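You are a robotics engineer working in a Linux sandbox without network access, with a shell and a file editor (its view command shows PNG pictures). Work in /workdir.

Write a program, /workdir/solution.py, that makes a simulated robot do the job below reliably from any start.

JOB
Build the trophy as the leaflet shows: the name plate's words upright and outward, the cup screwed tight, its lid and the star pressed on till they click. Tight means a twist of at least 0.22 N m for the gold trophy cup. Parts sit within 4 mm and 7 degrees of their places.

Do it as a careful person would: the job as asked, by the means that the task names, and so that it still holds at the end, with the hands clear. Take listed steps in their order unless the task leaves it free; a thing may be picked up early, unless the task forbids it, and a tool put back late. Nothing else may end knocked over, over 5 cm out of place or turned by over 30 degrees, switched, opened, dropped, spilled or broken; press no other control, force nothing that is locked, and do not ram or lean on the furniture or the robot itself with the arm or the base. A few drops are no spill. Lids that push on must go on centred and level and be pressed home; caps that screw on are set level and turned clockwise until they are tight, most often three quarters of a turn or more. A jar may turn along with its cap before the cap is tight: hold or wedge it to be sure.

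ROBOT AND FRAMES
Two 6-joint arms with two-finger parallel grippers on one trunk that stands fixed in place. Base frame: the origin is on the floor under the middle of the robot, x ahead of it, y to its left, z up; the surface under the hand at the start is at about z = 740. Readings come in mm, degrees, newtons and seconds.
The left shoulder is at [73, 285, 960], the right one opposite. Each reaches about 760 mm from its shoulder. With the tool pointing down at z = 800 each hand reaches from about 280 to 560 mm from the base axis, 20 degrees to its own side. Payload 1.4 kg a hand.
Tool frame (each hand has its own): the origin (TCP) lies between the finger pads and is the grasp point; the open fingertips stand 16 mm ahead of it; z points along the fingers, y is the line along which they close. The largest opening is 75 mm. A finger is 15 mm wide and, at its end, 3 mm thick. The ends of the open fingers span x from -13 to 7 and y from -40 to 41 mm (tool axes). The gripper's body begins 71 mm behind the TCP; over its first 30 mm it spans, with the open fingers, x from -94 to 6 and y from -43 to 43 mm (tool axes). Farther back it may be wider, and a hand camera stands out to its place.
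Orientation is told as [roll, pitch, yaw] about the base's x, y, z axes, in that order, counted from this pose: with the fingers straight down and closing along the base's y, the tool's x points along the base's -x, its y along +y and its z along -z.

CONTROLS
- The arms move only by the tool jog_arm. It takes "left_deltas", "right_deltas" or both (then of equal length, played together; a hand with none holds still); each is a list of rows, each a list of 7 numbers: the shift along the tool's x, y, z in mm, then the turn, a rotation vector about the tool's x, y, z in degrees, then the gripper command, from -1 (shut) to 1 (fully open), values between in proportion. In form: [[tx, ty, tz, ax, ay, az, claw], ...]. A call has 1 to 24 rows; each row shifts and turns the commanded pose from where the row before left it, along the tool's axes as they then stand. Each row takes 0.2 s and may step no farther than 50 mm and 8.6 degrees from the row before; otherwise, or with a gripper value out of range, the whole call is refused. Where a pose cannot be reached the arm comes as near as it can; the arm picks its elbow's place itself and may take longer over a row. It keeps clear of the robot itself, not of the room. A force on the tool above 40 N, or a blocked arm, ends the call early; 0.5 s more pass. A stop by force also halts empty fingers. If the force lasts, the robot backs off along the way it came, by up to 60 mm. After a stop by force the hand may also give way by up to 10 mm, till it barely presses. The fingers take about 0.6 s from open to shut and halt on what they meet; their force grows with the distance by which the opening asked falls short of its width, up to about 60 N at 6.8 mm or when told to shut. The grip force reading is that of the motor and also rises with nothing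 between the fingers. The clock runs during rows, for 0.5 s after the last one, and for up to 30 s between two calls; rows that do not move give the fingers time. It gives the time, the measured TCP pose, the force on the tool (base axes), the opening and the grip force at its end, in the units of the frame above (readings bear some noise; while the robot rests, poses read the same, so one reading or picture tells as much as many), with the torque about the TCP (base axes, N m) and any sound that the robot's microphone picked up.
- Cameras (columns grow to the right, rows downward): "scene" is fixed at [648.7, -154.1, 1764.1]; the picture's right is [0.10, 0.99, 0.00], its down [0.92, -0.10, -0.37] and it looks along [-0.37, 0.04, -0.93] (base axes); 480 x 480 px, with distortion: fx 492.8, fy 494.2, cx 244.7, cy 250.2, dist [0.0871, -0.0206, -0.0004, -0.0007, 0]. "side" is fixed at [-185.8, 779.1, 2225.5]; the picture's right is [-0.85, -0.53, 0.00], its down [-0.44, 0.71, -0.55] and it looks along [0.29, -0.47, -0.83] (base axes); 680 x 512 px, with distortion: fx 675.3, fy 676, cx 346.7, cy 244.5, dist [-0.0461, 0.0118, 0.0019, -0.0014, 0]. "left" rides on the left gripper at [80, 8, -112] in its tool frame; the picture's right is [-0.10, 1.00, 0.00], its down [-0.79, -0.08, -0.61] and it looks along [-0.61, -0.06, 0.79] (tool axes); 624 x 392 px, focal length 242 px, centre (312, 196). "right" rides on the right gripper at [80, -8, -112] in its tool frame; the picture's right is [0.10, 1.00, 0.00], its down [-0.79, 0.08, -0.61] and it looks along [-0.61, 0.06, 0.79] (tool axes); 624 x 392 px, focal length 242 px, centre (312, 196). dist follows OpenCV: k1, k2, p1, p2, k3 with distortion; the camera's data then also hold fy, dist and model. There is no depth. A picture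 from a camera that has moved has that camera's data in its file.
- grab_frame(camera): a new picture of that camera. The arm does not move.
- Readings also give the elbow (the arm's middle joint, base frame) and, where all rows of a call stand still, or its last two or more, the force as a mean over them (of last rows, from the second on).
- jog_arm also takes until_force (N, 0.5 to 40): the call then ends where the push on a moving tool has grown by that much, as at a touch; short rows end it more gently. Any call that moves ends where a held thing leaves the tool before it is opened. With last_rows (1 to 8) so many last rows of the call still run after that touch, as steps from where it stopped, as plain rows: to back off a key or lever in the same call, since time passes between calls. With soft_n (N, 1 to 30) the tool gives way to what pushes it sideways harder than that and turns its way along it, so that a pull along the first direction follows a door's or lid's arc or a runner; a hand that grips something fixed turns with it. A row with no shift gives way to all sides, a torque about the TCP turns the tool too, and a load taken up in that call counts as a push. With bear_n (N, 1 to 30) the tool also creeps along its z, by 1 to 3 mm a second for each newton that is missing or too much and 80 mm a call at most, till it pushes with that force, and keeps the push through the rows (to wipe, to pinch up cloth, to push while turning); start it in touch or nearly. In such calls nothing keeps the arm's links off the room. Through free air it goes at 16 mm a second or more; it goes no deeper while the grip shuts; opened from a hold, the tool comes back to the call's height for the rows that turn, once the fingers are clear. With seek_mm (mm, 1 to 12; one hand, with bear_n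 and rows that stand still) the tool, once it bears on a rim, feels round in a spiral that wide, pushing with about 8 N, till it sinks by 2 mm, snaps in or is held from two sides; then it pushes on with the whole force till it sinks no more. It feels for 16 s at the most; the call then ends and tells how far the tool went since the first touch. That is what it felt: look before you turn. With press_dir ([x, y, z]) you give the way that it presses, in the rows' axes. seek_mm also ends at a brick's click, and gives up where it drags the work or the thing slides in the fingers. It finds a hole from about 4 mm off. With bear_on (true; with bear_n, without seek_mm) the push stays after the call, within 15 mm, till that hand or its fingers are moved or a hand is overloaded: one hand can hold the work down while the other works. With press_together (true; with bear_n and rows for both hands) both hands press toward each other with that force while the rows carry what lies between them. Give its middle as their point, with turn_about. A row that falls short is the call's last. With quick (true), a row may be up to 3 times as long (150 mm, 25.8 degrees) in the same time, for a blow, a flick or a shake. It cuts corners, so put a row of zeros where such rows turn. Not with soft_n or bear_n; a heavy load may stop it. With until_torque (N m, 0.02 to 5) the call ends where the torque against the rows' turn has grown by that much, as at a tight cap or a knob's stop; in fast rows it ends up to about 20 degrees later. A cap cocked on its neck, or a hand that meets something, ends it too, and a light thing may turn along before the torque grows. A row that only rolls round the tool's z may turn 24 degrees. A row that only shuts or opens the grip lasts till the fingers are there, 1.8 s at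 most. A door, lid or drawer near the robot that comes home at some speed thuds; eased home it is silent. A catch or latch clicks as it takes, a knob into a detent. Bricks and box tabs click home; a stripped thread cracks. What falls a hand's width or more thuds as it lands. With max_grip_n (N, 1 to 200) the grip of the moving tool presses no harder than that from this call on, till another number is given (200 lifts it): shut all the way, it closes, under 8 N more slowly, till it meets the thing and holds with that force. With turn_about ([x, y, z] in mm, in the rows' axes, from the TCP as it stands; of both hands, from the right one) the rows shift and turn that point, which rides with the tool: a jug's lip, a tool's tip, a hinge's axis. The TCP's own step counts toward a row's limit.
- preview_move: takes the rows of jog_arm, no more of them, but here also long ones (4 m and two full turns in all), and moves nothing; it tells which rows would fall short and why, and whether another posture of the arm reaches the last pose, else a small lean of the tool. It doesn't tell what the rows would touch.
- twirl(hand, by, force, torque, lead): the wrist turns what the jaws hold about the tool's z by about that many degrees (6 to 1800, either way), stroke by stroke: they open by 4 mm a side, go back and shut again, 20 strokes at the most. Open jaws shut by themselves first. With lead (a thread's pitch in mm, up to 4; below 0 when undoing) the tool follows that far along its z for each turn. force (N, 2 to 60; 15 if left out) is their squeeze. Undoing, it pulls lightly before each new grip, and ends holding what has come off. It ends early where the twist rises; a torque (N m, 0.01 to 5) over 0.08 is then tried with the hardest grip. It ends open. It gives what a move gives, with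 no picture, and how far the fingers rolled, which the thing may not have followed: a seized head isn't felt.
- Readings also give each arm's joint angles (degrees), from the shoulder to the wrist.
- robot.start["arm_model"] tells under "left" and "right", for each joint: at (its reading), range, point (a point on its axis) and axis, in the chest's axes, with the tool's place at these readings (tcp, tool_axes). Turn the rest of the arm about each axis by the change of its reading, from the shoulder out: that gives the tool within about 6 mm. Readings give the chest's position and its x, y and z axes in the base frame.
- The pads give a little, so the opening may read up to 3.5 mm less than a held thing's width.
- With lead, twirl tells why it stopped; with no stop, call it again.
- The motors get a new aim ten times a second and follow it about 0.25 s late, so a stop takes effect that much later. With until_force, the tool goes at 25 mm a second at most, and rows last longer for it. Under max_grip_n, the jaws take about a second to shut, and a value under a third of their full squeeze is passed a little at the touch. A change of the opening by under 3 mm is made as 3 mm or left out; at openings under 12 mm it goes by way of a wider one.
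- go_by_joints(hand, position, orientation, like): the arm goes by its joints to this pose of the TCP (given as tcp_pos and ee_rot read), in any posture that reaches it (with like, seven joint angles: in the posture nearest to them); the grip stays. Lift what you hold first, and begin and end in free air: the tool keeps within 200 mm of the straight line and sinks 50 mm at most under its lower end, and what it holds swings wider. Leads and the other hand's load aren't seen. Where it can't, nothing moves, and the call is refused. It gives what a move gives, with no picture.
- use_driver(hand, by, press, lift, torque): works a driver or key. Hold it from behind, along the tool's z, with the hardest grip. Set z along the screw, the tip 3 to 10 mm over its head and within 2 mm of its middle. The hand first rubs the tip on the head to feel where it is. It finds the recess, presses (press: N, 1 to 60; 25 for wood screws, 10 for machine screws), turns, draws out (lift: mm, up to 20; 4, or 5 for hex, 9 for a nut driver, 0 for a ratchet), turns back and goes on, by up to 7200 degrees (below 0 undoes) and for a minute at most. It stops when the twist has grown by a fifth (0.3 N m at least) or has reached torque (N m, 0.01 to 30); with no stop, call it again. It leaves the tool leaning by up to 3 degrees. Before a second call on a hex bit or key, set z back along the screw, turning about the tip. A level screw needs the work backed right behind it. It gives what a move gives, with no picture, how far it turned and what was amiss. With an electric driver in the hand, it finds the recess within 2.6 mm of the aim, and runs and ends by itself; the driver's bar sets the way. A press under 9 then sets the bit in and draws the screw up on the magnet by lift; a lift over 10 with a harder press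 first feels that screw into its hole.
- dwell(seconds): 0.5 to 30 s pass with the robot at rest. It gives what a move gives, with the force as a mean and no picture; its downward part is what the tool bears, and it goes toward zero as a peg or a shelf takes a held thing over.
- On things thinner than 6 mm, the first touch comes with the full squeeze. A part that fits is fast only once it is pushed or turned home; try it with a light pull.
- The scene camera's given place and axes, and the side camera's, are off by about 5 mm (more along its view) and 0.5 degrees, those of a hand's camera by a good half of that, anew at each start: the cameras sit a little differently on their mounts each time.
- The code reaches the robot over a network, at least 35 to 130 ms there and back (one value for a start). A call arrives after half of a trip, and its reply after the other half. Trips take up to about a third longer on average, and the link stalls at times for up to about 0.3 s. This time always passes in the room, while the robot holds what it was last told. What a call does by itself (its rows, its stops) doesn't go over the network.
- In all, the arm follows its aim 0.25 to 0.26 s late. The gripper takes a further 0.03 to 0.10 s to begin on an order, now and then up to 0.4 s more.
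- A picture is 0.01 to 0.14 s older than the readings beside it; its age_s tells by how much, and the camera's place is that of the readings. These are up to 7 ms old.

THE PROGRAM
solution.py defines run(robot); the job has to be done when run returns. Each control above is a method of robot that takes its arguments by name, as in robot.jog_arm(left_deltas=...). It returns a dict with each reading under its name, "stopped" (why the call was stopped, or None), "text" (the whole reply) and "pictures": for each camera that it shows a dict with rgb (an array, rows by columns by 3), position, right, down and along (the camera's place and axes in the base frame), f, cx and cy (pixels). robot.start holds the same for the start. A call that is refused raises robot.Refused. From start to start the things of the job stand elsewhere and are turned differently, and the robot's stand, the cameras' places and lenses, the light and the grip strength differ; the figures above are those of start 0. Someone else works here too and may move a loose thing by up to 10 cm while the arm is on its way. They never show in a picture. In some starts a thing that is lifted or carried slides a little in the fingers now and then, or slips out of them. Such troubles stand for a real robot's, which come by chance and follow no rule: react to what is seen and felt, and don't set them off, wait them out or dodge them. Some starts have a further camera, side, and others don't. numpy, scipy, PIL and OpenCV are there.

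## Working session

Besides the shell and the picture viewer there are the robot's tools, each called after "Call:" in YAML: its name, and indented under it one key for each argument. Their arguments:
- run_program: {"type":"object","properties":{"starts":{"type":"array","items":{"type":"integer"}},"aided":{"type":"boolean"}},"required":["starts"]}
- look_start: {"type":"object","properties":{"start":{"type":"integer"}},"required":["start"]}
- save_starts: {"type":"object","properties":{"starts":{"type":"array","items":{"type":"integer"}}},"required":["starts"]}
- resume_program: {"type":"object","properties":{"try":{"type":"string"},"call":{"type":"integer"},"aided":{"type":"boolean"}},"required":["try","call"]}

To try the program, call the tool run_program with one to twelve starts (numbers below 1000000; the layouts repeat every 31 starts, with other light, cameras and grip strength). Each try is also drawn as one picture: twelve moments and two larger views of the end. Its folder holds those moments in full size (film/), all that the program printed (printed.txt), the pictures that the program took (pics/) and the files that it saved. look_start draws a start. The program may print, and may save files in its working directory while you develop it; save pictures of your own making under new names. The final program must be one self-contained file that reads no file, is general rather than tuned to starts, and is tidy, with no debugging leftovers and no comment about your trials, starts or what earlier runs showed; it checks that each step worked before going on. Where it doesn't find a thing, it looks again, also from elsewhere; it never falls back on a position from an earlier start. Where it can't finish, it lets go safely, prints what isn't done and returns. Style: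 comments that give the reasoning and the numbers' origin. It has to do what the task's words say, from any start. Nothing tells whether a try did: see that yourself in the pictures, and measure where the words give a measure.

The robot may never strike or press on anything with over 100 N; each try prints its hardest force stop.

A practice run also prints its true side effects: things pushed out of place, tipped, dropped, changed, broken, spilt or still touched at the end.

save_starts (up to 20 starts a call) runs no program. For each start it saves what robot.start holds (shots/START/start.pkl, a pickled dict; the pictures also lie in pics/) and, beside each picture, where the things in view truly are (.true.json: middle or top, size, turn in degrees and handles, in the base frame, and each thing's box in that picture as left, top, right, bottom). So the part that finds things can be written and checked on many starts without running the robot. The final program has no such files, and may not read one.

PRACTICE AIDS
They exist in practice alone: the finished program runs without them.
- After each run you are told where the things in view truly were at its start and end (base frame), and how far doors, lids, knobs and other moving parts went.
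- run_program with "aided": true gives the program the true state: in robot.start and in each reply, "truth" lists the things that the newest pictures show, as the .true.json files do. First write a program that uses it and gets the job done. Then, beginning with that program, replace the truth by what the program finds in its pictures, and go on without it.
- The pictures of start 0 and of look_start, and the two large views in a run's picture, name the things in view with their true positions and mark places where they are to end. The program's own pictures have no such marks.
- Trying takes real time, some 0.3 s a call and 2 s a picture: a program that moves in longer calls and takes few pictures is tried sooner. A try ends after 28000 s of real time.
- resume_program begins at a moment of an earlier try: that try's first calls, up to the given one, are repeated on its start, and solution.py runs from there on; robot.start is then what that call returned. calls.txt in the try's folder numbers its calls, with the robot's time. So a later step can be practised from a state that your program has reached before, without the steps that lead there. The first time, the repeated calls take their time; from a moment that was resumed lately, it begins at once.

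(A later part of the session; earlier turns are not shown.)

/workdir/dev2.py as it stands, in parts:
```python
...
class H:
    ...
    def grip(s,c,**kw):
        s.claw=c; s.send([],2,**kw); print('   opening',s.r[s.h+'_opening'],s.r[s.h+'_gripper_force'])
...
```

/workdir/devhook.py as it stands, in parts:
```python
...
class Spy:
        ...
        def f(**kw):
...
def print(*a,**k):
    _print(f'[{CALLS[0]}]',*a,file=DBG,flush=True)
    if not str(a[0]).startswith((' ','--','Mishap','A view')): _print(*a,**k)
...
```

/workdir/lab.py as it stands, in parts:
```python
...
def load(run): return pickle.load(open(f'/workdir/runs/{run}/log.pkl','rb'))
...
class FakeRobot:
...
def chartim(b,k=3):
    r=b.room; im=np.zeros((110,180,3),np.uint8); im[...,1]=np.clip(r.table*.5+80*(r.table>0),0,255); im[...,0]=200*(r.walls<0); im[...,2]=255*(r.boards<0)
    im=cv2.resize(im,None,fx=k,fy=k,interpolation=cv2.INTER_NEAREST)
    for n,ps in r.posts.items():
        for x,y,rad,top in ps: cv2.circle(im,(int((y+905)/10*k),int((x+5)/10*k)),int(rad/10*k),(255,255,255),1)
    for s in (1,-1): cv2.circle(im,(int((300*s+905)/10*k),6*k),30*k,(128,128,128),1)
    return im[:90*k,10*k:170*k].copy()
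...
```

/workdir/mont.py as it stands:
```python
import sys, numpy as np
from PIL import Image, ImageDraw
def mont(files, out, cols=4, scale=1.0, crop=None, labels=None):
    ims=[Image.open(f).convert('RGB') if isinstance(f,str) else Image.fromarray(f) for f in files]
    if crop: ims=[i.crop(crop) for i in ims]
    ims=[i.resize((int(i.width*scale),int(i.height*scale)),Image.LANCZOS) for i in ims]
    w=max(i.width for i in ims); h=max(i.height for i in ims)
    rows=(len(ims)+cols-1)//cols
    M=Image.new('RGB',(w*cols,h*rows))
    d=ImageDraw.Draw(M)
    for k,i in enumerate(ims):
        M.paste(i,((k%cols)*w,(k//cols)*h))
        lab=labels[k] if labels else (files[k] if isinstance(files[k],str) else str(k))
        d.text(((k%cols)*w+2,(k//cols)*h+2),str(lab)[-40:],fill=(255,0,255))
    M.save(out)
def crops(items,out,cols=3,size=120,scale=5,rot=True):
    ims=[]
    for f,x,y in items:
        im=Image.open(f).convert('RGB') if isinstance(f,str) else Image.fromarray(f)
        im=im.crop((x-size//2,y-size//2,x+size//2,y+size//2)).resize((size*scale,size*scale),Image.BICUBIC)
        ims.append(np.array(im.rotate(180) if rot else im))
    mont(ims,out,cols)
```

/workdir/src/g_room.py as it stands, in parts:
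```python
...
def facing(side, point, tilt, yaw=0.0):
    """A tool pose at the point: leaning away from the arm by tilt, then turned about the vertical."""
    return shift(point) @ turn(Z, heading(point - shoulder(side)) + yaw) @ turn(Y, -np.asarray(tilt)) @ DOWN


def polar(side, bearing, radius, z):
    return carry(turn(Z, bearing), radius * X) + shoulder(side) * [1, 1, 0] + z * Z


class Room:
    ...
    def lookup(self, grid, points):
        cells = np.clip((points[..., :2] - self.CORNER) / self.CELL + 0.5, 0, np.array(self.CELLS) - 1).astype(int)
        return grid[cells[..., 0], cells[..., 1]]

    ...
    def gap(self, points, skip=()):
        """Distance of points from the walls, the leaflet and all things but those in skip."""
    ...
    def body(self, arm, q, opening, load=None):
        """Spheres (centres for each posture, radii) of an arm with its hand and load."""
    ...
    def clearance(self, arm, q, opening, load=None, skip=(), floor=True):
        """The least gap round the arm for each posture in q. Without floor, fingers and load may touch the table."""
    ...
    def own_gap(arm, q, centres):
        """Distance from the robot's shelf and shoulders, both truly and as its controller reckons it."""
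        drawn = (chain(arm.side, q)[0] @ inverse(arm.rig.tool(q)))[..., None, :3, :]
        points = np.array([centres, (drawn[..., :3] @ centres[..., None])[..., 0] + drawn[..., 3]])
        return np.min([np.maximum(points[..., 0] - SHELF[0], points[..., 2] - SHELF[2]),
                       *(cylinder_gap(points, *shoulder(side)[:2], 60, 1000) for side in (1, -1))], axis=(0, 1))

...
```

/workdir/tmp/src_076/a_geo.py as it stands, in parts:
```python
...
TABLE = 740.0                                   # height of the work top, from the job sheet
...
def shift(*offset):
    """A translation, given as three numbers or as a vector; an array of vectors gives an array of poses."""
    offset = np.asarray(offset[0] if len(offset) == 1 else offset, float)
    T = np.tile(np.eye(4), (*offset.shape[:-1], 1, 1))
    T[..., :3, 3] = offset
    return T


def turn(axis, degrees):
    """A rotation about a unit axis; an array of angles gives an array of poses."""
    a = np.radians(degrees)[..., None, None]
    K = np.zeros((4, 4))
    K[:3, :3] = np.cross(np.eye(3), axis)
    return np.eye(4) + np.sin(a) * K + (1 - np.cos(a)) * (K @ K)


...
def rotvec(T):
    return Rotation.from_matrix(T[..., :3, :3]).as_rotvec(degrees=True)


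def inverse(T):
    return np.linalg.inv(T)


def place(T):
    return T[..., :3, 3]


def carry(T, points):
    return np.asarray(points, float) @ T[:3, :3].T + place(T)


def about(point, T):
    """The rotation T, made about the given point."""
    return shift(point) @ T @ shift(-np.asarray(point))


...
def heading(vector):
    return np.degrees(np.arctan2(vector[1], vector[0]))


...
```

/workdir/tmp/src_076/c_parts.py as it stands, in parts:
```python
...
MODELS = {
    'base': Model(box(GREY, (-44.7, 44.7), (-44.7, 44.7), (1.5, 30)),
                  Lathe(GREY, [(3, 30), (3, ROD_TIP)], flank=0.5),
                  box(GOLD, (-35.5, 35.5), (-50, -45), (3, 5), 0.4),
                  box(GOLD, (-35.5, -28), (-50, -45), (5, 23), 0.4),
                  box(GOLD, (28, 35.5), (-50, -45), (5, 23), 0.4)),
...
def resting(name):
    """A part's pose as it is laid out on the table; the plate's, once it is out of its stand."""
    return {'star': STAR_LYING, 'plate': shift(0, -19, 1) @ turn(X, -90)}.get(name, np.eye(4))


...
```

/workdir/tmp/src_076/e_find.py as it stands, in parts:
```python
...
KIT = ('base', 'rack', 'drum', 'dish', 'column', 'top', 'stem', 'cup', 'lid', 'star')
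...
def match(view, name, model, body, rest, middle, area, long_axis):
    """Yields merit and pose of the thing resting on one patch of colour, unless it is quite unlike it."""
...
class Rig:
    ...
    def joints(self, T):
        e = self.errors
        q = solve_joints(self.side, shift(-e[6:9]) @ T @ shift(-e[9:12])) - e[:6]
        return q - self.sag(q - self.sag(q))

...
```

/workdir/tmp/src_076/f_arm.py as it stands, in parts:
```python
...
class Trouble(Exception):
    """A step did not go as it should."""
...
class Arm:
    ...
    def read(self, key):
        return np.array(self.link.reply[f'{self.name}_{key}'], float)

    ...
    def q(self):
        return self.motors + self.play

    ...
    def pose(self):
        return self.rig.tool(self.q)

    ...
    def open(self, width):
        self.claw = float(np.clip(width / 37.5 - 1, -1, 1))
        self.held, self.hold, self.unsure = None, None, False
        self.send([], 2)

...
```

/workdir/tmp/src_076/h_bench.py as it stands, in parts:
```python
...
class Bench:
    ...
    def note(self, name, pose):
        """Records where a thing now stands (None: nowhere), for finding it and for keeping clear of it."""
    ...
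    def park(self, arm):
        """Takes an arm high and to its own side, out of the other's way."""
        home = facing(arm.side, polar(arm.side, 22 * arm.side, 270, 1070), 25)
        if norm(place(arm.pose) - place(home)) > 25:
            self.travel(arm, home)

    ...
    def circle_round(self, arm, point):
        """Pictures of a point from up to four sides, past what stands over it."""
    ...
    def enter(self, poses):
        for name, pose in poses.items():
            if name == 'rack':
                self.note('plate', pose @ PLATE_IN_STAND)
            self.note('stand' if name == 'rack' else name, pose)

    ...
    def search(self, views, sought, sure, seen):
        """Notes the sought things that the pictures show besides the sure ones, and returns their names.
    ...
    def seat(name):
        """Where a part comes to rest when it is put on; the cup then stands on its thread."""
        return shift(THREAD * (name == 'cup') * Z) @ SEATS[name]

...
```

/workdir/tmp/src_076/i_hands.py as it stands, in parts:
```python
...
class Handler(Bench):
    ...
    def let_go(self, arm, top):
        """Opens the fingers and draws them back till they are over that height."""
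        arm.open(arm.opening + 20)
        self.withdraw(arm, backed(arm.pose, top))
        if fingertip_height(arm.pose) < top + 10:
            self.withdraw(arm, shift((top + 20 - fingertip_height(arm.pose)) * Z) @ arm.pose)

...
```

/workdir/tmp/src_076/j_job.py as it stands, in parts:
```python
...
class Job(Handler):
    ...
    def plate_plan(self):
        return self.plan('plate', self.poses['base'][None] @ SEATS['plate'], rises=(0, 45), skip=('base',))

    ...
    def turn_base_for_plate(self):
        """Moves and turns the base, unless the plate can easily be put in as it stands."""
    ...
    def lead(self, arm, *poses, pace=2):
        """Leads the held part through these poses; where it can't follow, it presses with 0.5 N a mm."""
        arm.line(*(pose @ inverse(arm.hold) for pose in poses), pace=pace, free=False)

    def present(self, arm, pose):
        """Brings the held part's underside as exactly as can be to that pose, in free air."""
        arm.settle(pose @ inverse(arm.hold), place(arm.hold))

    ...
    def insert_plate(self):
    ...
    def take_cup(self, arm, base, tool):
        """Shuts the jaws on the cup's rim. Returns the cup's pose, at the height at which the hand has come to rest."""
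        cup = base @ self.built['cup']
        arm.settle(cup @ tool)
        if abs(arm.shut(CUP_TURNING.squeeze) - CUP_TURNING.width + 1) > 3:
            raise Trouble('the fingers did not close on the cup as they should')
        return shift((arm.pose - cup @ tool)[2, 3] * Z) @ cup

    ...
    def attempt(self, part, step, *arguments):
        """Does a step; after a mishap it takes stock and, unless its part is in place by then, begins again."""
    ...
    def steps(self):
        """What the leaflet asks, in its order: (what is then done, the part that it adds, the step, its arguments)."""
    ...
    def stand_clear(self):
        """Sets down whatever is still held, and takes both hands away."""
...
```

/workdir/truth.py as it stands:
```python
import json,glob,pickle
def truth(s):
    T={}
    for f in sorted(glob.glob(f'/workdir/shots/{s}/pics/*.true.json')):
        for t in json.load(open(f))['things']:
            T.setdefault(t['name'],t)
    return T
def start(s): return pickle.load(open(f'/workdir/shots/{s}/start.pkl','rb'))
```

```bash
cd /workdir && cat > dry.py <<'E'
# planning-only run of the job on synthetic layouts: python dry.py FROM TO [v]
from lab import *
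import sys,traceback,io,contextlib
K=pickle.load(open('/workdir/tmp/kitstates.pkl','rb')); START=start(0)
TT={}
def tr(*a): pass
def mark(*a): pass
Arm.motors=property(lambda s:getattr(s,'_q',np.zeros(6))); Arm.opening=property(lambda s:getattr(s,'_o',75.)); Arm.force=np.zeros(3)
def _follow(a,path,free=True,rest=1):
    b=a.job; P=np.vstack([a.q,path]); a._q=np.array(path[-1])
    c,r=b.room.body(a,P,a.opening); own=(b.room.own_gap(a,P,c)-r)[:,:-8].min()
    # bulky parts only (fingers are meant to touch)
    g=(np.minimum(b.room.gap(c),c[...,2]-TABLE)-r)[:,r>0].min()
    who=traceback.extract_stack()[-3].name+'<'+traceback.extract_stack()[-4].name
    if own<b.own[0]: b.own=(round(own,1),b.now,who)
    if g<b.gap[0]: b.gap=(round(g,1),b.now,who)
Arm.follow=_follow; Arm.send=lambda *a,**k:None
def _resync(a): a.push=np.zeros(3)
Arm.resync=_resync
_open=Arm.open
def _o(a,w): _open(a,w); a._o=float(min(w,75))
Arm.open=_o
def _shut(a,n): a.claw=-1; a._o=a.width=a.job.want; return a.width
Arm.shut=_shut
Arm.read=lambda a,k:np.array([0,0,.5*(a.job.turned>1600)])
class Dry(Job):
    own=gap=(99,); now=''; want=54.5
    def observe(s,arm): return None
    def locate(s,arm,name):
        if name=='plate' and s.fell: s.fell=False; s.note('plate',shift(*s.poses['plate'][:2,3],TABLE)@turn(Z,s.rng.uniform(0,360))@resting('plate')); raise Trouble('fell flat')
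        return s.poses[name]
    fell=False
    def set_down(s,arm,target):
        s.fell=arm.held=='plate' and target[2,2]>.9; Job.set_down(s,arm,target)
    def close_on(s,arm,name,grip,pose,goal): s.want=grip.width-.8; Job.close_on(s,arm,name,grip,pose,goal); s.want=54.5
    def read_plate(s,arm): return 1 if not s.words else s.words.pop(0)
    words=[]
    def sight_held_out(s,t,g): return g
    def seated(s,*a): return True
    def read_heading(s,arm): s.park(arm.other); s.views.append(len(list(s.circle_round(arm,place(s.poses['base'])))))
    def find_hole(s,arm,entry): s.present(arm,entry); return entry
    def slot_plate(s,arm,seat,side):
        corner=np.array([31.,1,0]); pose=lambda o,bk,up,dip=6,lead=2:seat@shift(o,bk,up)@about(corner,turn(Z,lead)@turn(Y,dip)@turn(X,1.5))
        s.lead(arm,pose(-2.5,-4,22),pose(-2.5,2.5,22),pose(5,1.5,14.5),pose(0,1,8,2,-1.5),seat); return True
    def press_home(s,arm,name): s.clicked.add(name)
    def take_stock(s): pass
    def screw_cup(s):
        Job.screw_cup(s); s.note('base',shift(*s.rng.normal(0,6,2),0)@s.poses['base']@turn(Z,-s.rng.uniform(10,90)))
    def face_arm(s):
        def take(arm,base,tool): s.q0=arm; s.t0=None; c=Job.take_cup(s,arm,base,tool); s.t0=arm.pose; return c
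        def let(arm,top):
            if getattr(s,'t0',None) is not None: s.note('base',s.poses['base']@turn(Z,rotvec(arm.pose@inverse(s.t0))[2])); s.t0=None
            Job.let_go(s,arm,top)
        s.take_cup,s.let_go=take,let
        try: Job.face_arm(s)
        finally: del s.take_cup,s.let_go
    def plan(s,name,*a,**k): return Job.plan(s,name,*a,**k)
def make(seed):
    rng=np.random.default_rng(seed); st=K[seed%31]; b=Dry(FakeRobot(START)); b.rng=rng; b.views=[]
    b.room.walls,b.room.boards,b.room.table=st['maps']
    for a,d in zip(b.arms,st['arms']):
        a.job=b; a.rig.errors=d['errors']; a.rig.mount=d['mount']; a._q=a.rig.joints(facing(a.side, polar(a.side, 22*a.side, 270, 1070), 25))
    if seed<31:
        for n,p in st['poses'].items(): b.note(n,p)
        return b
    P=np.array([carry(T,MODELS[n].middle) for n,T in st['poses'].items() if n!='plate']); hull=cv2.convexHull(P[:,:2].astype(np.float32))
    def free(p,r): return b.room.lookup(b.room.table,p).min()>r and b.room.gap(p).min()>r
    for k in range(9999):
        T=shift(*rng.normal(0,40,2),0)@st['poses']['stand']@turn(Z,rng.normal(0,15))
        if free(carry(T,[[x,0,0] for x in (-55,0,55)]),30) and T[0,3]<700: break
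    b.enter({'rack':T})
    for k in range(9999):
        T=shift(*rng.normal(0,55,2),0)@st['poses']['base']@turn(Z,rng.uniform(0,360))
        if free(place(T),80) and 225<T[0,3]<630: break
    b.note('base',T)
    for n in rng.permutation(list(KIT[2:])):
        for k in range(99999):
            p=np.r_[rng.uniform(210,710),rng.uniform(-500,440),TABLE]
            if cv2.pointPolygonTest(hull,(float(p[0]),float(p[1])),True)>-25-k/200 and free(p,47): break
        b.note(str(n),shift(p)@turn(Z,rng.uniform(0,360))@resting(str(n)))
    return b
def go(b):
    try:
        for what,*step in b.steps()[1:]:
            b.now=what.split()[0]; b.attempt(*step)
        b.now='end'; b.stand_clear(); return 'ok'
    except Trouble as t: return f'FAIL at {what}'
    except Exception: return 'CRASH '+traceback.format_exc()
if __name__=='__main__':
    for seed in range(int(sys.argv[1]),int(sys.argv[2])):
        b=make(seed); t=time.time(); out=io.StringIO()
        with contextlib.redirect_stdout(out): res=go(b)
        L=out.getvalue().split('\n')
        if len(sys.argv)>3: print('\n'.join(l for l in L if not l.startswith('    ')))
        mis=[l[8:70] for l in L if l.startswith('Mishap')]
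        br=max([(float(l.split()[3]),l.split()[1]) for l in L if l.startswith('  bring')],default=0)
        print(seed,res,f'{time.time()-t:.0f}s moves',sum(l.startswith('  move') for l in L),'worst',br,'own',b.own,'gap',b.gap,'views',min(b.views,default=9),sorted(set(mis)),flush=True)
E
export OMP_NUM_THREADS=1 OPENBLAS_NUM_THREADS=1; (timeout 550 python dry.py 0 16 > tmp/dry_a.txt 2>&1 &); timeout 550 python dry.py 16 31 > tmp/dry_b.txt 2>&1; sleep 8; cat tmp/dry_a.txt tmp/dry_b.txt | sed 's/np.float64//g' | cut -c1-220
```

```text
0 CRASH Traceback (most recent call last):
  File "/workdir/dry.py", line 85, in go
    b.now=what.split()[0]; b.attempt(*step)
                           ~~~~~~~~~^^^^^^^
  File "/workdir/src/j_job.py", line 451, in attempt
    step(*arguments)
    ~~~~^^^^^^^^^^^^
  File "/workdir/src/j_job.py", line 153, in insert_plate
    mark('base')  #DBG
    ^^^^
NameError: name 'mark' is not defined
 0s moves 1 worst 0 own ((79.2), 'name', 'set_down<set_down') gap ((10.6), 'name', 'withdraw<let_go') views 9 []
1 CRASH Traceback (most recent call last):
  File "/workdir/dry.py", line 85, in go
    b.now=what.split()[0]; b.attempt(*step)
                           ~~~~~~~~~^^^^^^^
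  File "/workdir/src/j_job.py", line 451, in attempt
    step(*arguments)
    ~~~~^^^^^^^^^^^^
  File "/workdir/src/j_job.py", line 153, in insert_plate
    mark('base')  #DBG
    ^^^^
NameError: name 'mark' is not defined
 0s moves 1 worst 0 own ((40.3), 'name', 'fetch<move') gap ((9.8), 'name', 'withdraw<let_go') views 9 []
2 CRASH Traceback (most recent call last):
  File "/workdir/dry.py", line 85, in go
    b.now=what.split()[0]; b.attempt(*step)
                           ~~~~~~~~~^^^^^^^
  File "/workdir/src/j_job.py", line 451, in attempt
    step(*arguments)
    ~~~~^^^^^^^^^^^^
  File "/workdir/src/j_job.py", line 153, in insert_plate
    mark('base')  #DBG
    ^^^^
NameError: name 'mark' is not defined
 0s moves 0 worst 0 own (99,) gap (99,) views 9 []
3 CRASH Traceback (most recent call last):
  File "/workdir/dry.py", line 85, in go
    b.now=what.split()[0]; b.attempt(*step)
                           ~~~~~~~~~^^^^^^^
  File "/workdir/src/j_job.py", line 451, in attempt
    step(*arguments)
    ~~~~^^^^^^^^^^^^
  File "/workdir/src/j_job.py", line 153, in insert_plate
    mark('base')  #DBG
    ^^^^
NameError: name 'mark' is not defined
 0s moves 1 worst 0 own (99,) gap ((13.0), 'name', 'withdraw<let_go') views 9 []
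4 CRASH Traceback (most recent call last):
  File "/workdir/dry.py", line 85, in go
    b.now=what.split()[0]; b.attempt(*step)
                           ~~~~~~~~~^^^^^^^
  File "/workdir/src/j_job.py", line 451, in attempt
    step(*arguments)
    ~~~~^^^^^^^^^^^^
  File "/workdir/src/j_job.py", line 153, in insert_plate
    mark('base')  #DBG
    ^^^^
NameError: name 'mark' is not defined
 0s moves 1 worst 0 own ((54.7), 'name', 'fetch<move') gap ((10.7), 'name', 'withdraw<let_go') views 9 []
5 CRASH Traceback (most recent call last):
  File "/workdir/dry.py", line 85, in go
    b.now=what.split()[0]; b.attempt(*step)
                           ~~~~~~~~~^^^^^^^
  File "/workdir/src/j_job.py", line 451, in attempt
    step(*arguments)
    ~~~~^^^^^^^^^^^^
  File "/workdir/src/j_job.py", line 153, in insert_plate
    mark('base')  #DBG
    ^^^^
NameError: name 'mark' is not defined
 0s moves 1 worst 0 own ((98.6), 'name', 'withdraw<let_go') gap ((17.8), 'name', 'withdraw<let_go') views 9 []
6 CRASH Traceback (most recent call last):
  File "/workdir/dry.py", line 85, in go
    b.now=what.split()[0]; b.attempt(*step)
                           ~~~~~~~~~^^^^^^^
  File "/workdir/src/j_job.py", line 451, in attempt
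    step(*arguments)
    ~~~~^^^^^^^^^^^^
  File "/workdir/src/j_job.py", line 153, in insert_plate
    mark('base')  #DBG
    ^^^^
NameError: name 'mark' is not defined
 0s moves 1 worst 0 own ((43.7), 'name', 'withdraw<let_go') gap ((14.4), 'name', 'withdraw<let_go') views 9 []
7 CRASH Traceback (most recent call last):
  File "/workdir/dry.py", line 85, in go
    b.now=what.split()[0]; b.attempt(*step)
                           ~~~~~~~~~^^^^^^^
  File "/workdir/src/j_job.py", line 451, in attempt
    step(*arguments)
    ~~~~^^^^^^^^^^^^
  File "/workdir/src/j_job.py", line 153, in insert_plate
    mark('base')  #DBG
    ^^^^
NameError: name 'mark' is not defined
 0s moves 1 worst 0 own ((45.8), 'name', 'withdraw<let_go') gap ((9.4), 'name', 'withdraw<let_go') views 9 []
8 CRASH Traceback (most recent call last):
  File "/workdir/dry.py", line 85, in go
    b.now=what.split()[0]; b.attempt(*step)
                           ~~~~~~~~~^^^^^^^
  File "/workdir/src/j_job.py", line 451, in attempt
    step(*arguments)
    ~~~~^^^^^^^^^^^^
  File "/workdir/src/j_job.py", line 153, in insert_plate
    mark('base')  #DBG
    ^^^^
NameError: name 'mark' is not defined
 0s moves 1 worst 0 own ((56.0), 'name', 'fetch<move') gap ((9.8), 'name', 'withdraw<let_go') views 9 []
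9 CRASH Traceback (most recent call last):
  File "/workdir/dry.py", line 85, in go
    b.now=what.split()[0]; b.attempt(*step)
                           ~~~~~~~~~^^^^^^^
  File "/workdir/src/j_job.py", line 451, in attempt
    step(*arguments)
    ~~~~^^^^^^^^^^^^
  File "/workdir/src/j_job.py", line 153, in insert_plate
    mark('base')  #DBG
    ^^^^
NameError: name 'mark' is not defined
 0s moves 1 worst 0 own (99,) gap ((12.9), 'name', 'withdraw<let_go') views 9 []
10 CRASH Traceback (most recent call last):
  File "/workdir/dry.py", line 85, in go
    b.now=what.split()[0]; b.attempt(*step)
                           ~~~~~~~~~^^^^^^^
  File "/workdir/src/j_job.py", line 451, in attempt
    step(*arguments)
    ~~~~^^^^^^^^^^^^
  File "/workdir/src/j_job.py", line 153, in insert_plate
    mark('base')  #DBG
    ^^^^
NameError: name 'mark' is not defined
 0s moves 1 worst 0 own (99,) gap ((11.1), 'name', 'withdraw<let_go') views 9 []
11 CRASH Traceback (most recent call last):
  File "/workdir/dry.py", line 85, in go
    b.now=what.split()[0]; b.attempt(*step)
                           ~~~~~~~~~^^^^^^^
  File "/workdir/src/j_job.py", line 451, in attempt
    step(*arguments)
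    ~~~~^^^^^^^^^^^^
  File "/workdir/src/j_job.py", line 153, in insert_plate
    mark('base')  #DBG
    ^^^^
NameError: name 'mark' is not defined
 0s moves 1 worst 0 own ((78.3), 'name', 'set_down<set_down') gap ((11.0), 'name', 'withdraw<let_go') views 9 []
12 CRASH Traceback (most recent call last):
  File "/workdir/dry.py", line 85, in go
    b.now=what.split()[0]; b.attempt(*step)
                           ~~~~~~~~~^^^^^^^
  File "/workdir/src/j_job.py", line 451, in attempt
    step(*arguments)
    ~~~~^^^^^^^^^^^^
  File "/workdir/src/j_job.py", line 153, in insert_plate
    mark('base')  #DBG
    ^^^^
NameError: name 'mark' is not defined
 0s moves 1 worst 0 own ((94.5), 'name', 'travel<set_down') gap ((11.7), 'name', 'withdraw<let_go') views 9 []
13 CRASH Traceback (most recent call last):
  File "/workdir/dry.py", line 85, in go
    b.now=what.split()[0]; b.attempt(*step)
                           ~~~~~~~~~^^^^^^^
  File "/workdir/src/j_job.py", line 451, in attempt
    step(*arguments)
    ~~~~^^^^^^^^^^^^
  File "/workdir/src/j_job.py", line 153, in insert_plate
    mark('base')  #DBG
    ^^^^
NameError: name 'mark' is not defined
 0s moves 1 worst 0 own (99,) gap ((14.9), 'name', 'withdraw<let_go') views 9 []
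14 CRASH Traceback (most recent call last):
  File "/workdir/dry.py", line 85, in go
    b.now=what.split()[0]; b.attempt(*step)
                           ~~~~~~~~~^^^^^^^
  File "/workdir/src/j_job.py", line 451, in attempt
    step(*arguments)
    ~~~~^^^^^^^^^^^^
  File "/workdir/src/j_job.py", line 153, in insert_plate
    mark('base')  #DBG
    ^^^^
NameError: name 'mark' is not defined
 0s moves 1 worst 0 own (99,) gap ((11.9), 'name', 'withdraw<let_go') views 9 []
15 CRASH Traceback (most recent call last):
  File "/workdir/dry.py", line 85, in go
    b.now=what.split()[0]; b.attempt(*step)
                           ~~~~~~~~~^^^^^^^
  File "/workdir/src/j_job.py", line 451, in attempt
    step(*arguments)
    ~~~~^^^^^^^^^^^^
  File "/workdir/src/j_job.py", line 153, in insert_plate
    mark('base')  #DBG
    ^^^^
NameError: name 'mark' is not defined
 0s moves 1 worst 0 own (99,) gap ((11.5), 'name', 'withdraw<let_go') views 9 []
16 CRASH Traceback (most recent call last):
  File "/workdir/dry.py", line 85, in go
    b.now=what.split()[0]; b.attempt(*step)
                           ~~~~~~~~~^^^^^^^
  File "/workdir/src/j_job.py", line 451, in attempt
    step(*arguments)
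    ~~~~^^^^^^^^^^^^
  File "/workdir/src/j_job.py", line 153, in insert_plate
    mark('base')  #DBG
    ^^^^
NameError: name 'mark' is not defined
 0s moves 2 worst 0 own ((5.2), 'name', 'withdraw<let_go') gap ((9.6), 'name', 'withdraw<let_go') views 9 []
17 CRASH Traceback (most recent call last):
  File "/workdir/dry.py", line 85, in go
    b.now=what.split()[0]; b.attempt(*step)
                           ~~~~~~~~~^^^^^^^
  File "/workdir/src/j_job.py", line 451, in attempt
    step(*arguments)
    ~~~~^^^^^^^^^^^^
  File "/workdir/src/j_job.py", line 153, in insert_plate
    mark('base')  #DBG
    ^^^^
NameError: name 'mark' is not defined
 0s moves 1 worst 0 own ((69.8), 'name', 'withdraw<let_go') gap ((14.2), 'name', 'fetch<move') views 9 []
18 CRASH Traceback (most recent call last):
  File "/workdir/dry.py", line 85, in go
    b.now=what.split()[0]; b.attempt(*step)
                           ~~~~~~~~~^^^^^^^
  File "/workdir/src/j_job.py", line 451, in attempt
    step(*arguments)
    ~~~~^^^^^^^^^^^^
  File "/workdir/src/j_job.py", line 153, in insert_plate
    mark('base')  #DBG
    ^^^^
NameError: name 'mark' is not defined
 0s moves 1 worst 0 own ((76.0), 'name', 'withdraw<let_go') gap ((10.8), 'name', 'withdraw<let_go') views 9 []
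19 CRASH Traceback (most recent call last):
  File "/workdir/dry.py", line 85, in go
    b.now=what.split()[0]; b.attempt(*step)
                           ~~~~~~~~~^^^^^^^
  File "/workdir/src/j_job.py", line 451, in attempt
    step(*arguments)
    ~~~~^^^^^^^^^^^^
  File "/workdir/src/j_job.py", line 153, in insert_plate
    mark('base')  #DBG
    ^^^^
NameError: name 'mark' is not defined
 0s moves 1 worst 0 own ((72.9), 'name', 'set_down<set_down') gap ((10.5), 'name', 'withdraw<let_go') views 9 []
20 CRASH Traceback (most recent call last):
  File "/workdir/dry.py", line 85, in go
    b.now=what.split()[0]; b.attempt(*step)
                           ~~~~~~~~~^^^^^^^
  File "/workdir/src/j_job.py", line 451, in attempt
    step(*arguments)
    ~~~~^^^^^^^^^^^^
  File "/workdir/src/j_job.py", line 153, in insert_plate
    mark('base')  #DBG
    ^^^^
NameError: name 'mark' is not defined
 1s moves 1 worst 0 own ((39.1), 'name', 'set_down<set_down') gap ((10.1), 'name', 'withdraw<let_go') views 9 []
21 CRASH Traceback (most recent call last):
  File "/workdir/dry.py", line 85, in go
    b.now=what.split()[0]; b.attempt(*step)
                           ~~~~~~~~~^^^^^^^
  File "/workdir/src/j_job.py", line 451, in attempt
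    step(*arguments)
    ~~~~^^^^^^^^^^^^
  File "/workdir/src/j_job.py", line 153, in insert_plate
    mark('base')  #DBG
    ^^^^
NameError: name 'mark' is not defined
 0s moves 0 worst 0 own (99,) gap (99,) views 9 []
22 CRASH Traceback (most recent call last):
  File "/workdir/dry.py", line 85, in go
    b.now=what.split()[0]; b.attempt(*step)
                           ~~~~~~~~~^^^^^^^
  File "/workdir/src/j_job.py", line 451, in attempt
    step(*arguments)
    ~~~~^^^^^^^^^^^^
  File "/workdir/src/j_job.py", line 153, in insert_plate
    mark('base')  #DBG
    ^^^^
NameError: name 'mark' is not defined
 0s moves 1 worst 0 own (99,) gap ((13.2), 'name', 'withdraw<let_go') views 9 []
23 CRASH Traceback (most recent call last):
  File "/workdir/dry.py", line 85, in go
    b.now=what.split()[0]; b.attempt(*step)
                           ~~~~~~~~~^^^^^^^
  File "/workdir/src/j_job.py", line 451, in attempt
    step(*arguments)
    ~~~~^^^^^^^^^^^^
  File "/workdir/src/j_job.py", line 153, in insert_plate
    mark('base')  #DBG
    ^^^^
NameError: name 'mark' is not defined
 0s moves 1 worst 0 own ((93.1), 'name', 'withdraw<let_go') gap ((10.9), 'name', 'withdraw<let_go') views 9 []
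24 CRASH Traceback (most recent call last):
  File "/workdir/dry.py", line 85, in go
    b.now=what.split()[0]; b.attempt(*step)
                           ~~~~~~~~~^^^^^^^
  File "/workdir/src/j_job.py", line 451, in attempt
    step(*arguments)
    ~~~~^^^^^^^^^^^^
  File "/workdir/src/j_job.py", line 153, in insert_plate
    mark('base')  #DBG
    ^^^^
NameError: name 'mark' is not defined
 0s moves 0 worst 0 own (99,) gap (99,) views 9 []
25 CRASH Traceback (most recent call last):
  File "/workdir/dry.py", line 85, in go
    b.now=what.split()[0]; b.attempt(*step)
                           ~~~~~~~~~^^^^^^^
  File "/workdir/src/j_job.py", line 451, in attempt
    step(*arguments)
    ~~~~^^^^^^^^^^^^
  File "/workdir/src/j_job.py", line 153, in insert_plate
    mark('base')  #DBG
    ^^^^
NameError: name 'mark' is not defined
 0s moves 1 worst 0 own ((92.6), 'name', 'set_down<set_down') gap ((11.2), 'name', 'withdraw<let_go') views 9 []
26 CRASH Traceback (most recent call last):
  File "/workdir/dry.py", line 85, in go
    b.now=what.split()[0]; b.attempt(*step)
                           ~~~~~~~~~^^^^^^^
  File "/workdir/src/j_job.py", line 451, in attempt
    step(*arguments)
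    ~~~~^^^^^^^^^^^^
  File "/workdir/src/j_job.py", line 153, in insert_plate
    mark('base')  #DBG
    ^^^^
NameError: name 'mark' is not defined
 0s moves 1 worst 0 own (99,) gap ((14.3), 'name', 'withdraw<let_go') views 9 []
27 CRASH Traceback (most recent call last):
  File "/workdir/dry.py", line 85, in go
    b.now=what.split()[0]; b.attempt(*step)
                           ~~~~~~~~~^^^^^^^
  File "/workdir/src/j_job.py", line 451, in attempt
    step(*arguments)
    ~~~~^^^^^^^^^^^^
  File "/workdir/src/j_job.py", line 153, in insert_plate
    mark('base')  #DBG
    ^^^^
NameError: name 'mark' is not defined
 0s moves 1 worst 0 own (99,) gap ((11.3), 'name', 'withdraw<let_go') views 9 []
28 CRASH Traceback (most recent call last):
  File "/workdir/dry.py", line 85, in go
    b.now=what.split()[0]; b.attempt(*step)
                           ~~~~~~~~~^^^^^^^
  File "/workdir/src/j_job.py", line 451, in attempt
    step(*arguments)
    ~~~~^^^^^^^^^^^^
  File "/workdir/src/j_job.py", line 153, in insert_plate
    mark('base')  #DBG
    ^^^^
NameError: name 'mark' is not defined
 0s moves 1 worst 0 own ((59.0), 'name', 'set_down<set_down') gap ((13.7), 'name', 'withdraw<let_go') views 9 []
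29 CRASH Traceback (most recent call last):
  File "/workdir/dry.py", line 85, in go
    b.now=what.split()[0]; b.attempt(*step)
                           ~~~~~~~~~^^^^^^^
  File "/workdir/src/j_job.py", line 451, in attempt
    step(*arguments)
    ~~~~^^^^^^^^^^^^
  File "/workdir/src/j_job.py", line 153, in insert_plate
    mark('base')  #DBG
    ^^^^
NameError: name 'mark' is not defined
 0s moves 1 worst 0 own ((69.7), 'name', 'withdraw<let_go') gap ((11.0), 'name', 'withdraw<let_go') views 9 []
30 CRASH Traceback (most recent call last):
  File "/workdir/dry.py", line 85, in go
    b.now=what.split()[0]; b.attempt(*step)
                           ~~~~~~~~~^^^^^^^
  File "/workdir/src/j_job.py", line 451, in attempt
    step(*arguments)
    ~~~~^^^^^^^^^^^^
  File "/workdir/src/j_job.py", line 153, in insert_plate
    mark('base')  #DBG
    ^^^^
NameError: name 'mark' is not defined
 0s moves 1 worst 0 own (99,) gap ((12.5), 'name', 'withdraw<let_go') views 9 []
```

```bash
cd /workdir && python - <<'E'
s=open('dry.py').read()
s=s.replace("def mark(*a): pass\n","def mark(*a): pass\nimport lab; lab.__dict__.update(tr=tr,mark=mark,TT=TT,traceback=traceback,sys=sys)\n")
s=s.replace("return 'CRASH '+traceback.format_exc()","return 'CRASH '+'>'.join(f.name for f in traceback.extract_tb(sys.exc_info()[2])[2:])+repr(sys.exc_info()[1])")
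s=s.replace("b.own=(round(own,1),b.now,who)","b.own=(round(float(own)),b.now,who)").replace("b.gap=(round(g,1),b.now,who)","b.gap=(round(float(g)),b.now,who)")
open('dry.py','w').write(s)
E
export OMP_NUM_THREADS=1 OPENBLAS_NUM_THREADS=1; timeout 550 python dry.py 0 3 2>&1 | cut -c1-250 | tail -5
```

```text
0 ok 5s moves 1 worst (1.3, 'cup') own (7, 'star', 'travel<hand_over') gap (-7, 'dish', 'withdraw<let_go') views 4 []
1 ok 4s moves 1 worst (1.3, 'star') own (15, 'dish', 'travel<bring') gap (-7, 'dish', 'withdraw<let_go') views 4 []
2 ok 6s moves 1 worst (0.8, 'star') own (13, 'stem', 'travel<fetch') gap (-7, 'dish', 'lead<sinks') views 4 []
```

```bash
cd /workdir && python - <<'E'
s=open('dry.py').read()
s=s.replace("g=(np.minimum(b.room.gap(c),c[...,2]-TABLE)-r)[:,r>0].min()","g=(np.minimum(np.where((r==26)&(not free or 'withdraw'==traceback.extract_stack()[-3].name),b.room.gap(c,('rod',)),b.room.gap(c)),c[...,2]-TABLE)-r)[:,r>0].min()")
open('dry.py','w').write(s)
E
export OMP_NUM_THREADS=1 OPENBLAS_NUM_THREADS=1; (timeout 570 python dry.py 0 100 > tmp/dry_a.txt 2>&1 &); timeout 570 python dry.py 100 200 > tmp/dry_b.txt 2>&1; sleep 5; cat tmp/dry_a.txt tmp/dry_b.txt | wc -l;  cat tmp/dry_a.txt tmp/dry_b.txt | grep -v " ok .*\[\]$" | cut -c1-250 | head -40
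```

```text
169
102 FAIL at lid pressed on 12s moves 3 worst (0.6, 'column') own (20, 'name', 'withdraw<let_go') gap (10, 'name', 'fetch<insert_plate') views 4 ['the right arm cannot reach that far.']
```

```bash
cd /workdir && export OMP_NUM_THREADS=1 OPENBLAS_NUM_THREADS=1; python dry.py 102 103 v | cut -c1-200 | tail -22; cat > tmp/drysum.py <<'E'
import sys,re,collections
L=[l for f in sys.argv[1:] for l in open(f) if re.match(r'\d+ ',l)]
print(len(L),'ok',sum(' ok ' in l for l in L),'with mishaps',sum(not l.rstrip().endswith('[]') for l in L))
for key,lim,sg in (('own',3,1),('gap',2,1),('worst',6,-1)):
    R=[(sg*float(m.group(1)),l.split()[0],m.group(2)) for l in L if (m:=re.search(key+r' \((-?[\d.]+), ([^)]*)\)',l)) and sg*float(m.group(1))<sg*lim]
    print(key,len(R),sorted(R)[:14])
print('moves',sorted(collections.Counter(int(re.search(r'moves (\d+)',l).group(1)) for l in L).items()),'views',sorted(collections.Counter(int(re.search(r'views (\d+)',l).group(1)) for l in L).items()))
for l in L:
    if not l.rstrip().endswith('[]') or ' ok ' not in l: print(l.split()[0],re.sub(r'\d+s moves.*views \d','',l.split(' ',1)[1].strip())[:200])
E
python tmp/drysum.py tmp/dry_a.txt tmp/dry_b.txt
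```

```text
  move top right 2.0 [ 400. -520.  740.] 180.0 35.0
  bring top right 0.2 10 341
  bring stem right 0.2 10 341
  bring cup right 0.4 15 341
Mishap: the right arm cannot reach that far.
 fit_lid>face_arm>face_arm>travel
Mishap: the right arm cannot reach that far.
 fit_lid>face_arm>face_arm>travel
Mishap: the right arm cannot reach that far.
 fit_lid>face_arm>face_arm>travel
Mishap: the right arm cannot reach that far.
 fit_lid>face_arm>face_arm>travel
Mishap: the right arm cannot reach that far.
 fit_lid>face_arm>face_arm>travel
Mishap: the right arm cannot reach that far.
 fit_lid>face_arm>face_arm>travel
Mishap: the right arm cannot reach that far.
 fit_lid>face_arm>face_arm>travel
Mishap: the right arm cannot reach that far.
 fit_lid>face_arm>face_arm>travel

102 FAIL at lid pressed on 13s moves 3 worst (0.6, 'column') own (20, 'name', 'withdraw<let_go') gap (10, 'name', 'fetch<insert_plate') views 4 ['the right arm cannot reach that far.']
169 ok 168 with mishaps 1
own 6 [(-1.0, '43', "'name', 'lead<slot_plate'"), (0.0, '100', "'name', 'lead<slot_plate'"), (0.0, '128', "'name', 'lead<slot_plate'"), (0.0, '155', "'name', 'lead<slot_plate'"), (0.0, '31', "'drum', 'lead<sinks'"), (2.0, '136', "'name', 'withdraw<let_go'")]
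gap 6 [(-16.0, '108', "'drum', 'travel<fetch'"), (-16.0, '139', "'name', 'travel<fetch'"), (-16.0, '15', "'name', 'travel<fetch'"), (-16.0, '170', "'name', 'travel<fetch'"), (-16.0, '46', "'name', 'travel<fetch'"), (-16.0, '77', "'drum', 'travel<fetch'")]
worst 0 []
moves [(0, 1), (1, 12), (2, 24), (3, 38), (4, 44), (5, 27), (6, 13), (7, 4), (8, 4), (9, 2)] views [(3, 1), (4, 168)]
102 FAIL at lid pressed on  ['the right arm cannot reach that far.']
```

```bash
cd /workdir && export OMP_NUM_THREADS=1 OPENBLAS_NUM_THREADS=1; cat > tmp/w33.py <<'E'
from dry import *
for seed in (43,100,128,155,31,136):
    b=make(seed); out=io.StringIO(); p0=place(b.poses['base'])
    with contextlib.redirect_stdout(out): b.turn_base_for_plate()
    p=b.plate_plan(); a=p.arm; q=a.rig.joints(p.target@p.tool); c,r=b.room.body(a,q[None],62); og=(b.room.own_gap(a,q[None],c)-r)[0,:-8]
    print(seed,p0[:2].round(),place(b.poses['base'])[:2],round(heading(b.poses['base'][:3,0])),a.name,round(p.cost,1),p.grip.width,og.min().round(),c[0,og.argmin()].round(),r[og.argmin()],a.rig.errors[6:9])
b=make(15)
for a in b.arms:
    c,r=b.room.body(a,a.q[None],75); g=(b.room.gap(c)-r)[0]; print(a.name,g[-12:].round(),c[0,g.argmin()])
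cv2.imwrite('tmp/o.png',chartim(b,4)[...,::-1])
E
python tmp/w33.py
```

```text
43 [ 479. -191.] [260.  20.] -165 left 4.1 62 17.0 [202. 101. 859.] 26.0 [-0.78 -1.9   5.77]
100 [ 530. -127.] [ 260. -100.] -165 left 3.5 62 18.0 [202. -19. 861.] 26.0 [-0.52 -1.65  4.51]
128 [306. -34.] [260. -80.] -165 left 3.6 62 18.0 [202.   1. 860.] 26.0 [-2.94  0.58  3.63]
155 [337. -68.] [260. -80.] -165 left 3.7 62 18.0 [202.   1. 860.] 26.0 [-17.35  -0.08   8.24]
31 [ 278. -126.] [280. -80.] -165 left 4.0 62 38.0 [222.   1. 861.] 26.0 [-17.35  -0.08   8.24]
136 [552. -63.] [300. 180.] -150 left 5.4 62 32.0 [217. 344. 824.] 24.0 [-0.78 -1.9   5.77]
left [ 50. 126. 120.  12. 165. 177. 179. 181. 155. 133. 105.  47.] [ 325.56  446.1  1176.77]
right [260. 236. 260. 284. 199. 207. 203. 211. 193. 199. 221. 215.] [  87.25 -307.67 1243.93]
```

```bash
cd /workdir && python - <<'E'
import cv2,glob,numpy as np
a=cv2.imread('tmp/o.png'); b=cv2.imread(glob.glob('runs/071_start387/pics/*scene.png')[0]); 
h=max(a.shape[0],b.shape[0]); pad=lambda i:np.pad(i,((0,h-i.shape[0]),(0,0),(0,0)))
cv2.imwrite('tmp/o.png',np.hstack([pad(a),pad(b)]))
E
```

```text
(no output)
```

View /workdir/tmp/o.png

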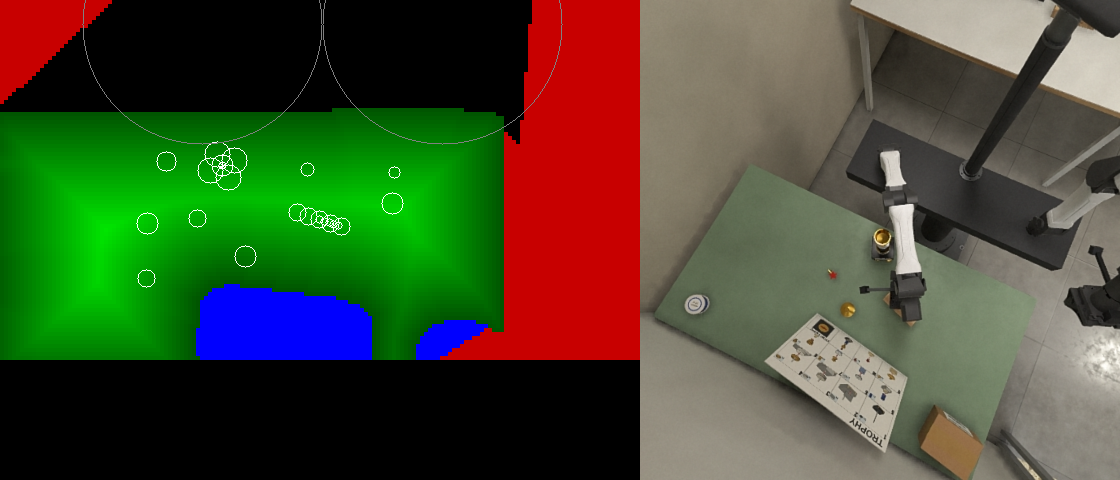

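```bash
cd /workdir && export OMP_NUM_THREADS=1 OPENBLAS_NUM_THREADS=1; cat > tmp/w34.py <<'E'
from dry import *
b=make(15); f=Arm.follow
def g(a,path,free=True,rest=1):
    P=np.vstack([a.q,path]); c,r=b.room.body(a,P,a.opening); G=(b.room.gap(c)-r)[:,r>0]
    if G.min()<-10: 
        i,j=np.unravel_index(G.argmin(),G.shape); sys.stderr.write(f'{a.name} {G.min(1).round()} {c[:,r>0][i,j]} {r[r>0][j]} {b.room.clearance(a,P,a.opening).round()}\n')
    f(a,path,free,rest)
Arm.follow=g
with contextlib.redirect_stdout(io.StringIO()): b.insert_plate()
E
python tmp/w34.py
```

```text
left [-16. -16.  -6.  -6.   4.   4.  14.  34.  54.  74. 104. 125. 155. 171. 170. 149. 132. 120. 112.  94.  82.  74.  72.] [ 325.56  446.1  1176.77] 26.0 [-16. -16.  -6. -10.   4.   4.  14.  34.  54.  74. 100. 125. 155. 162. 145. 116.  90.  72.  58.  48.  40.  37.  35.]
```

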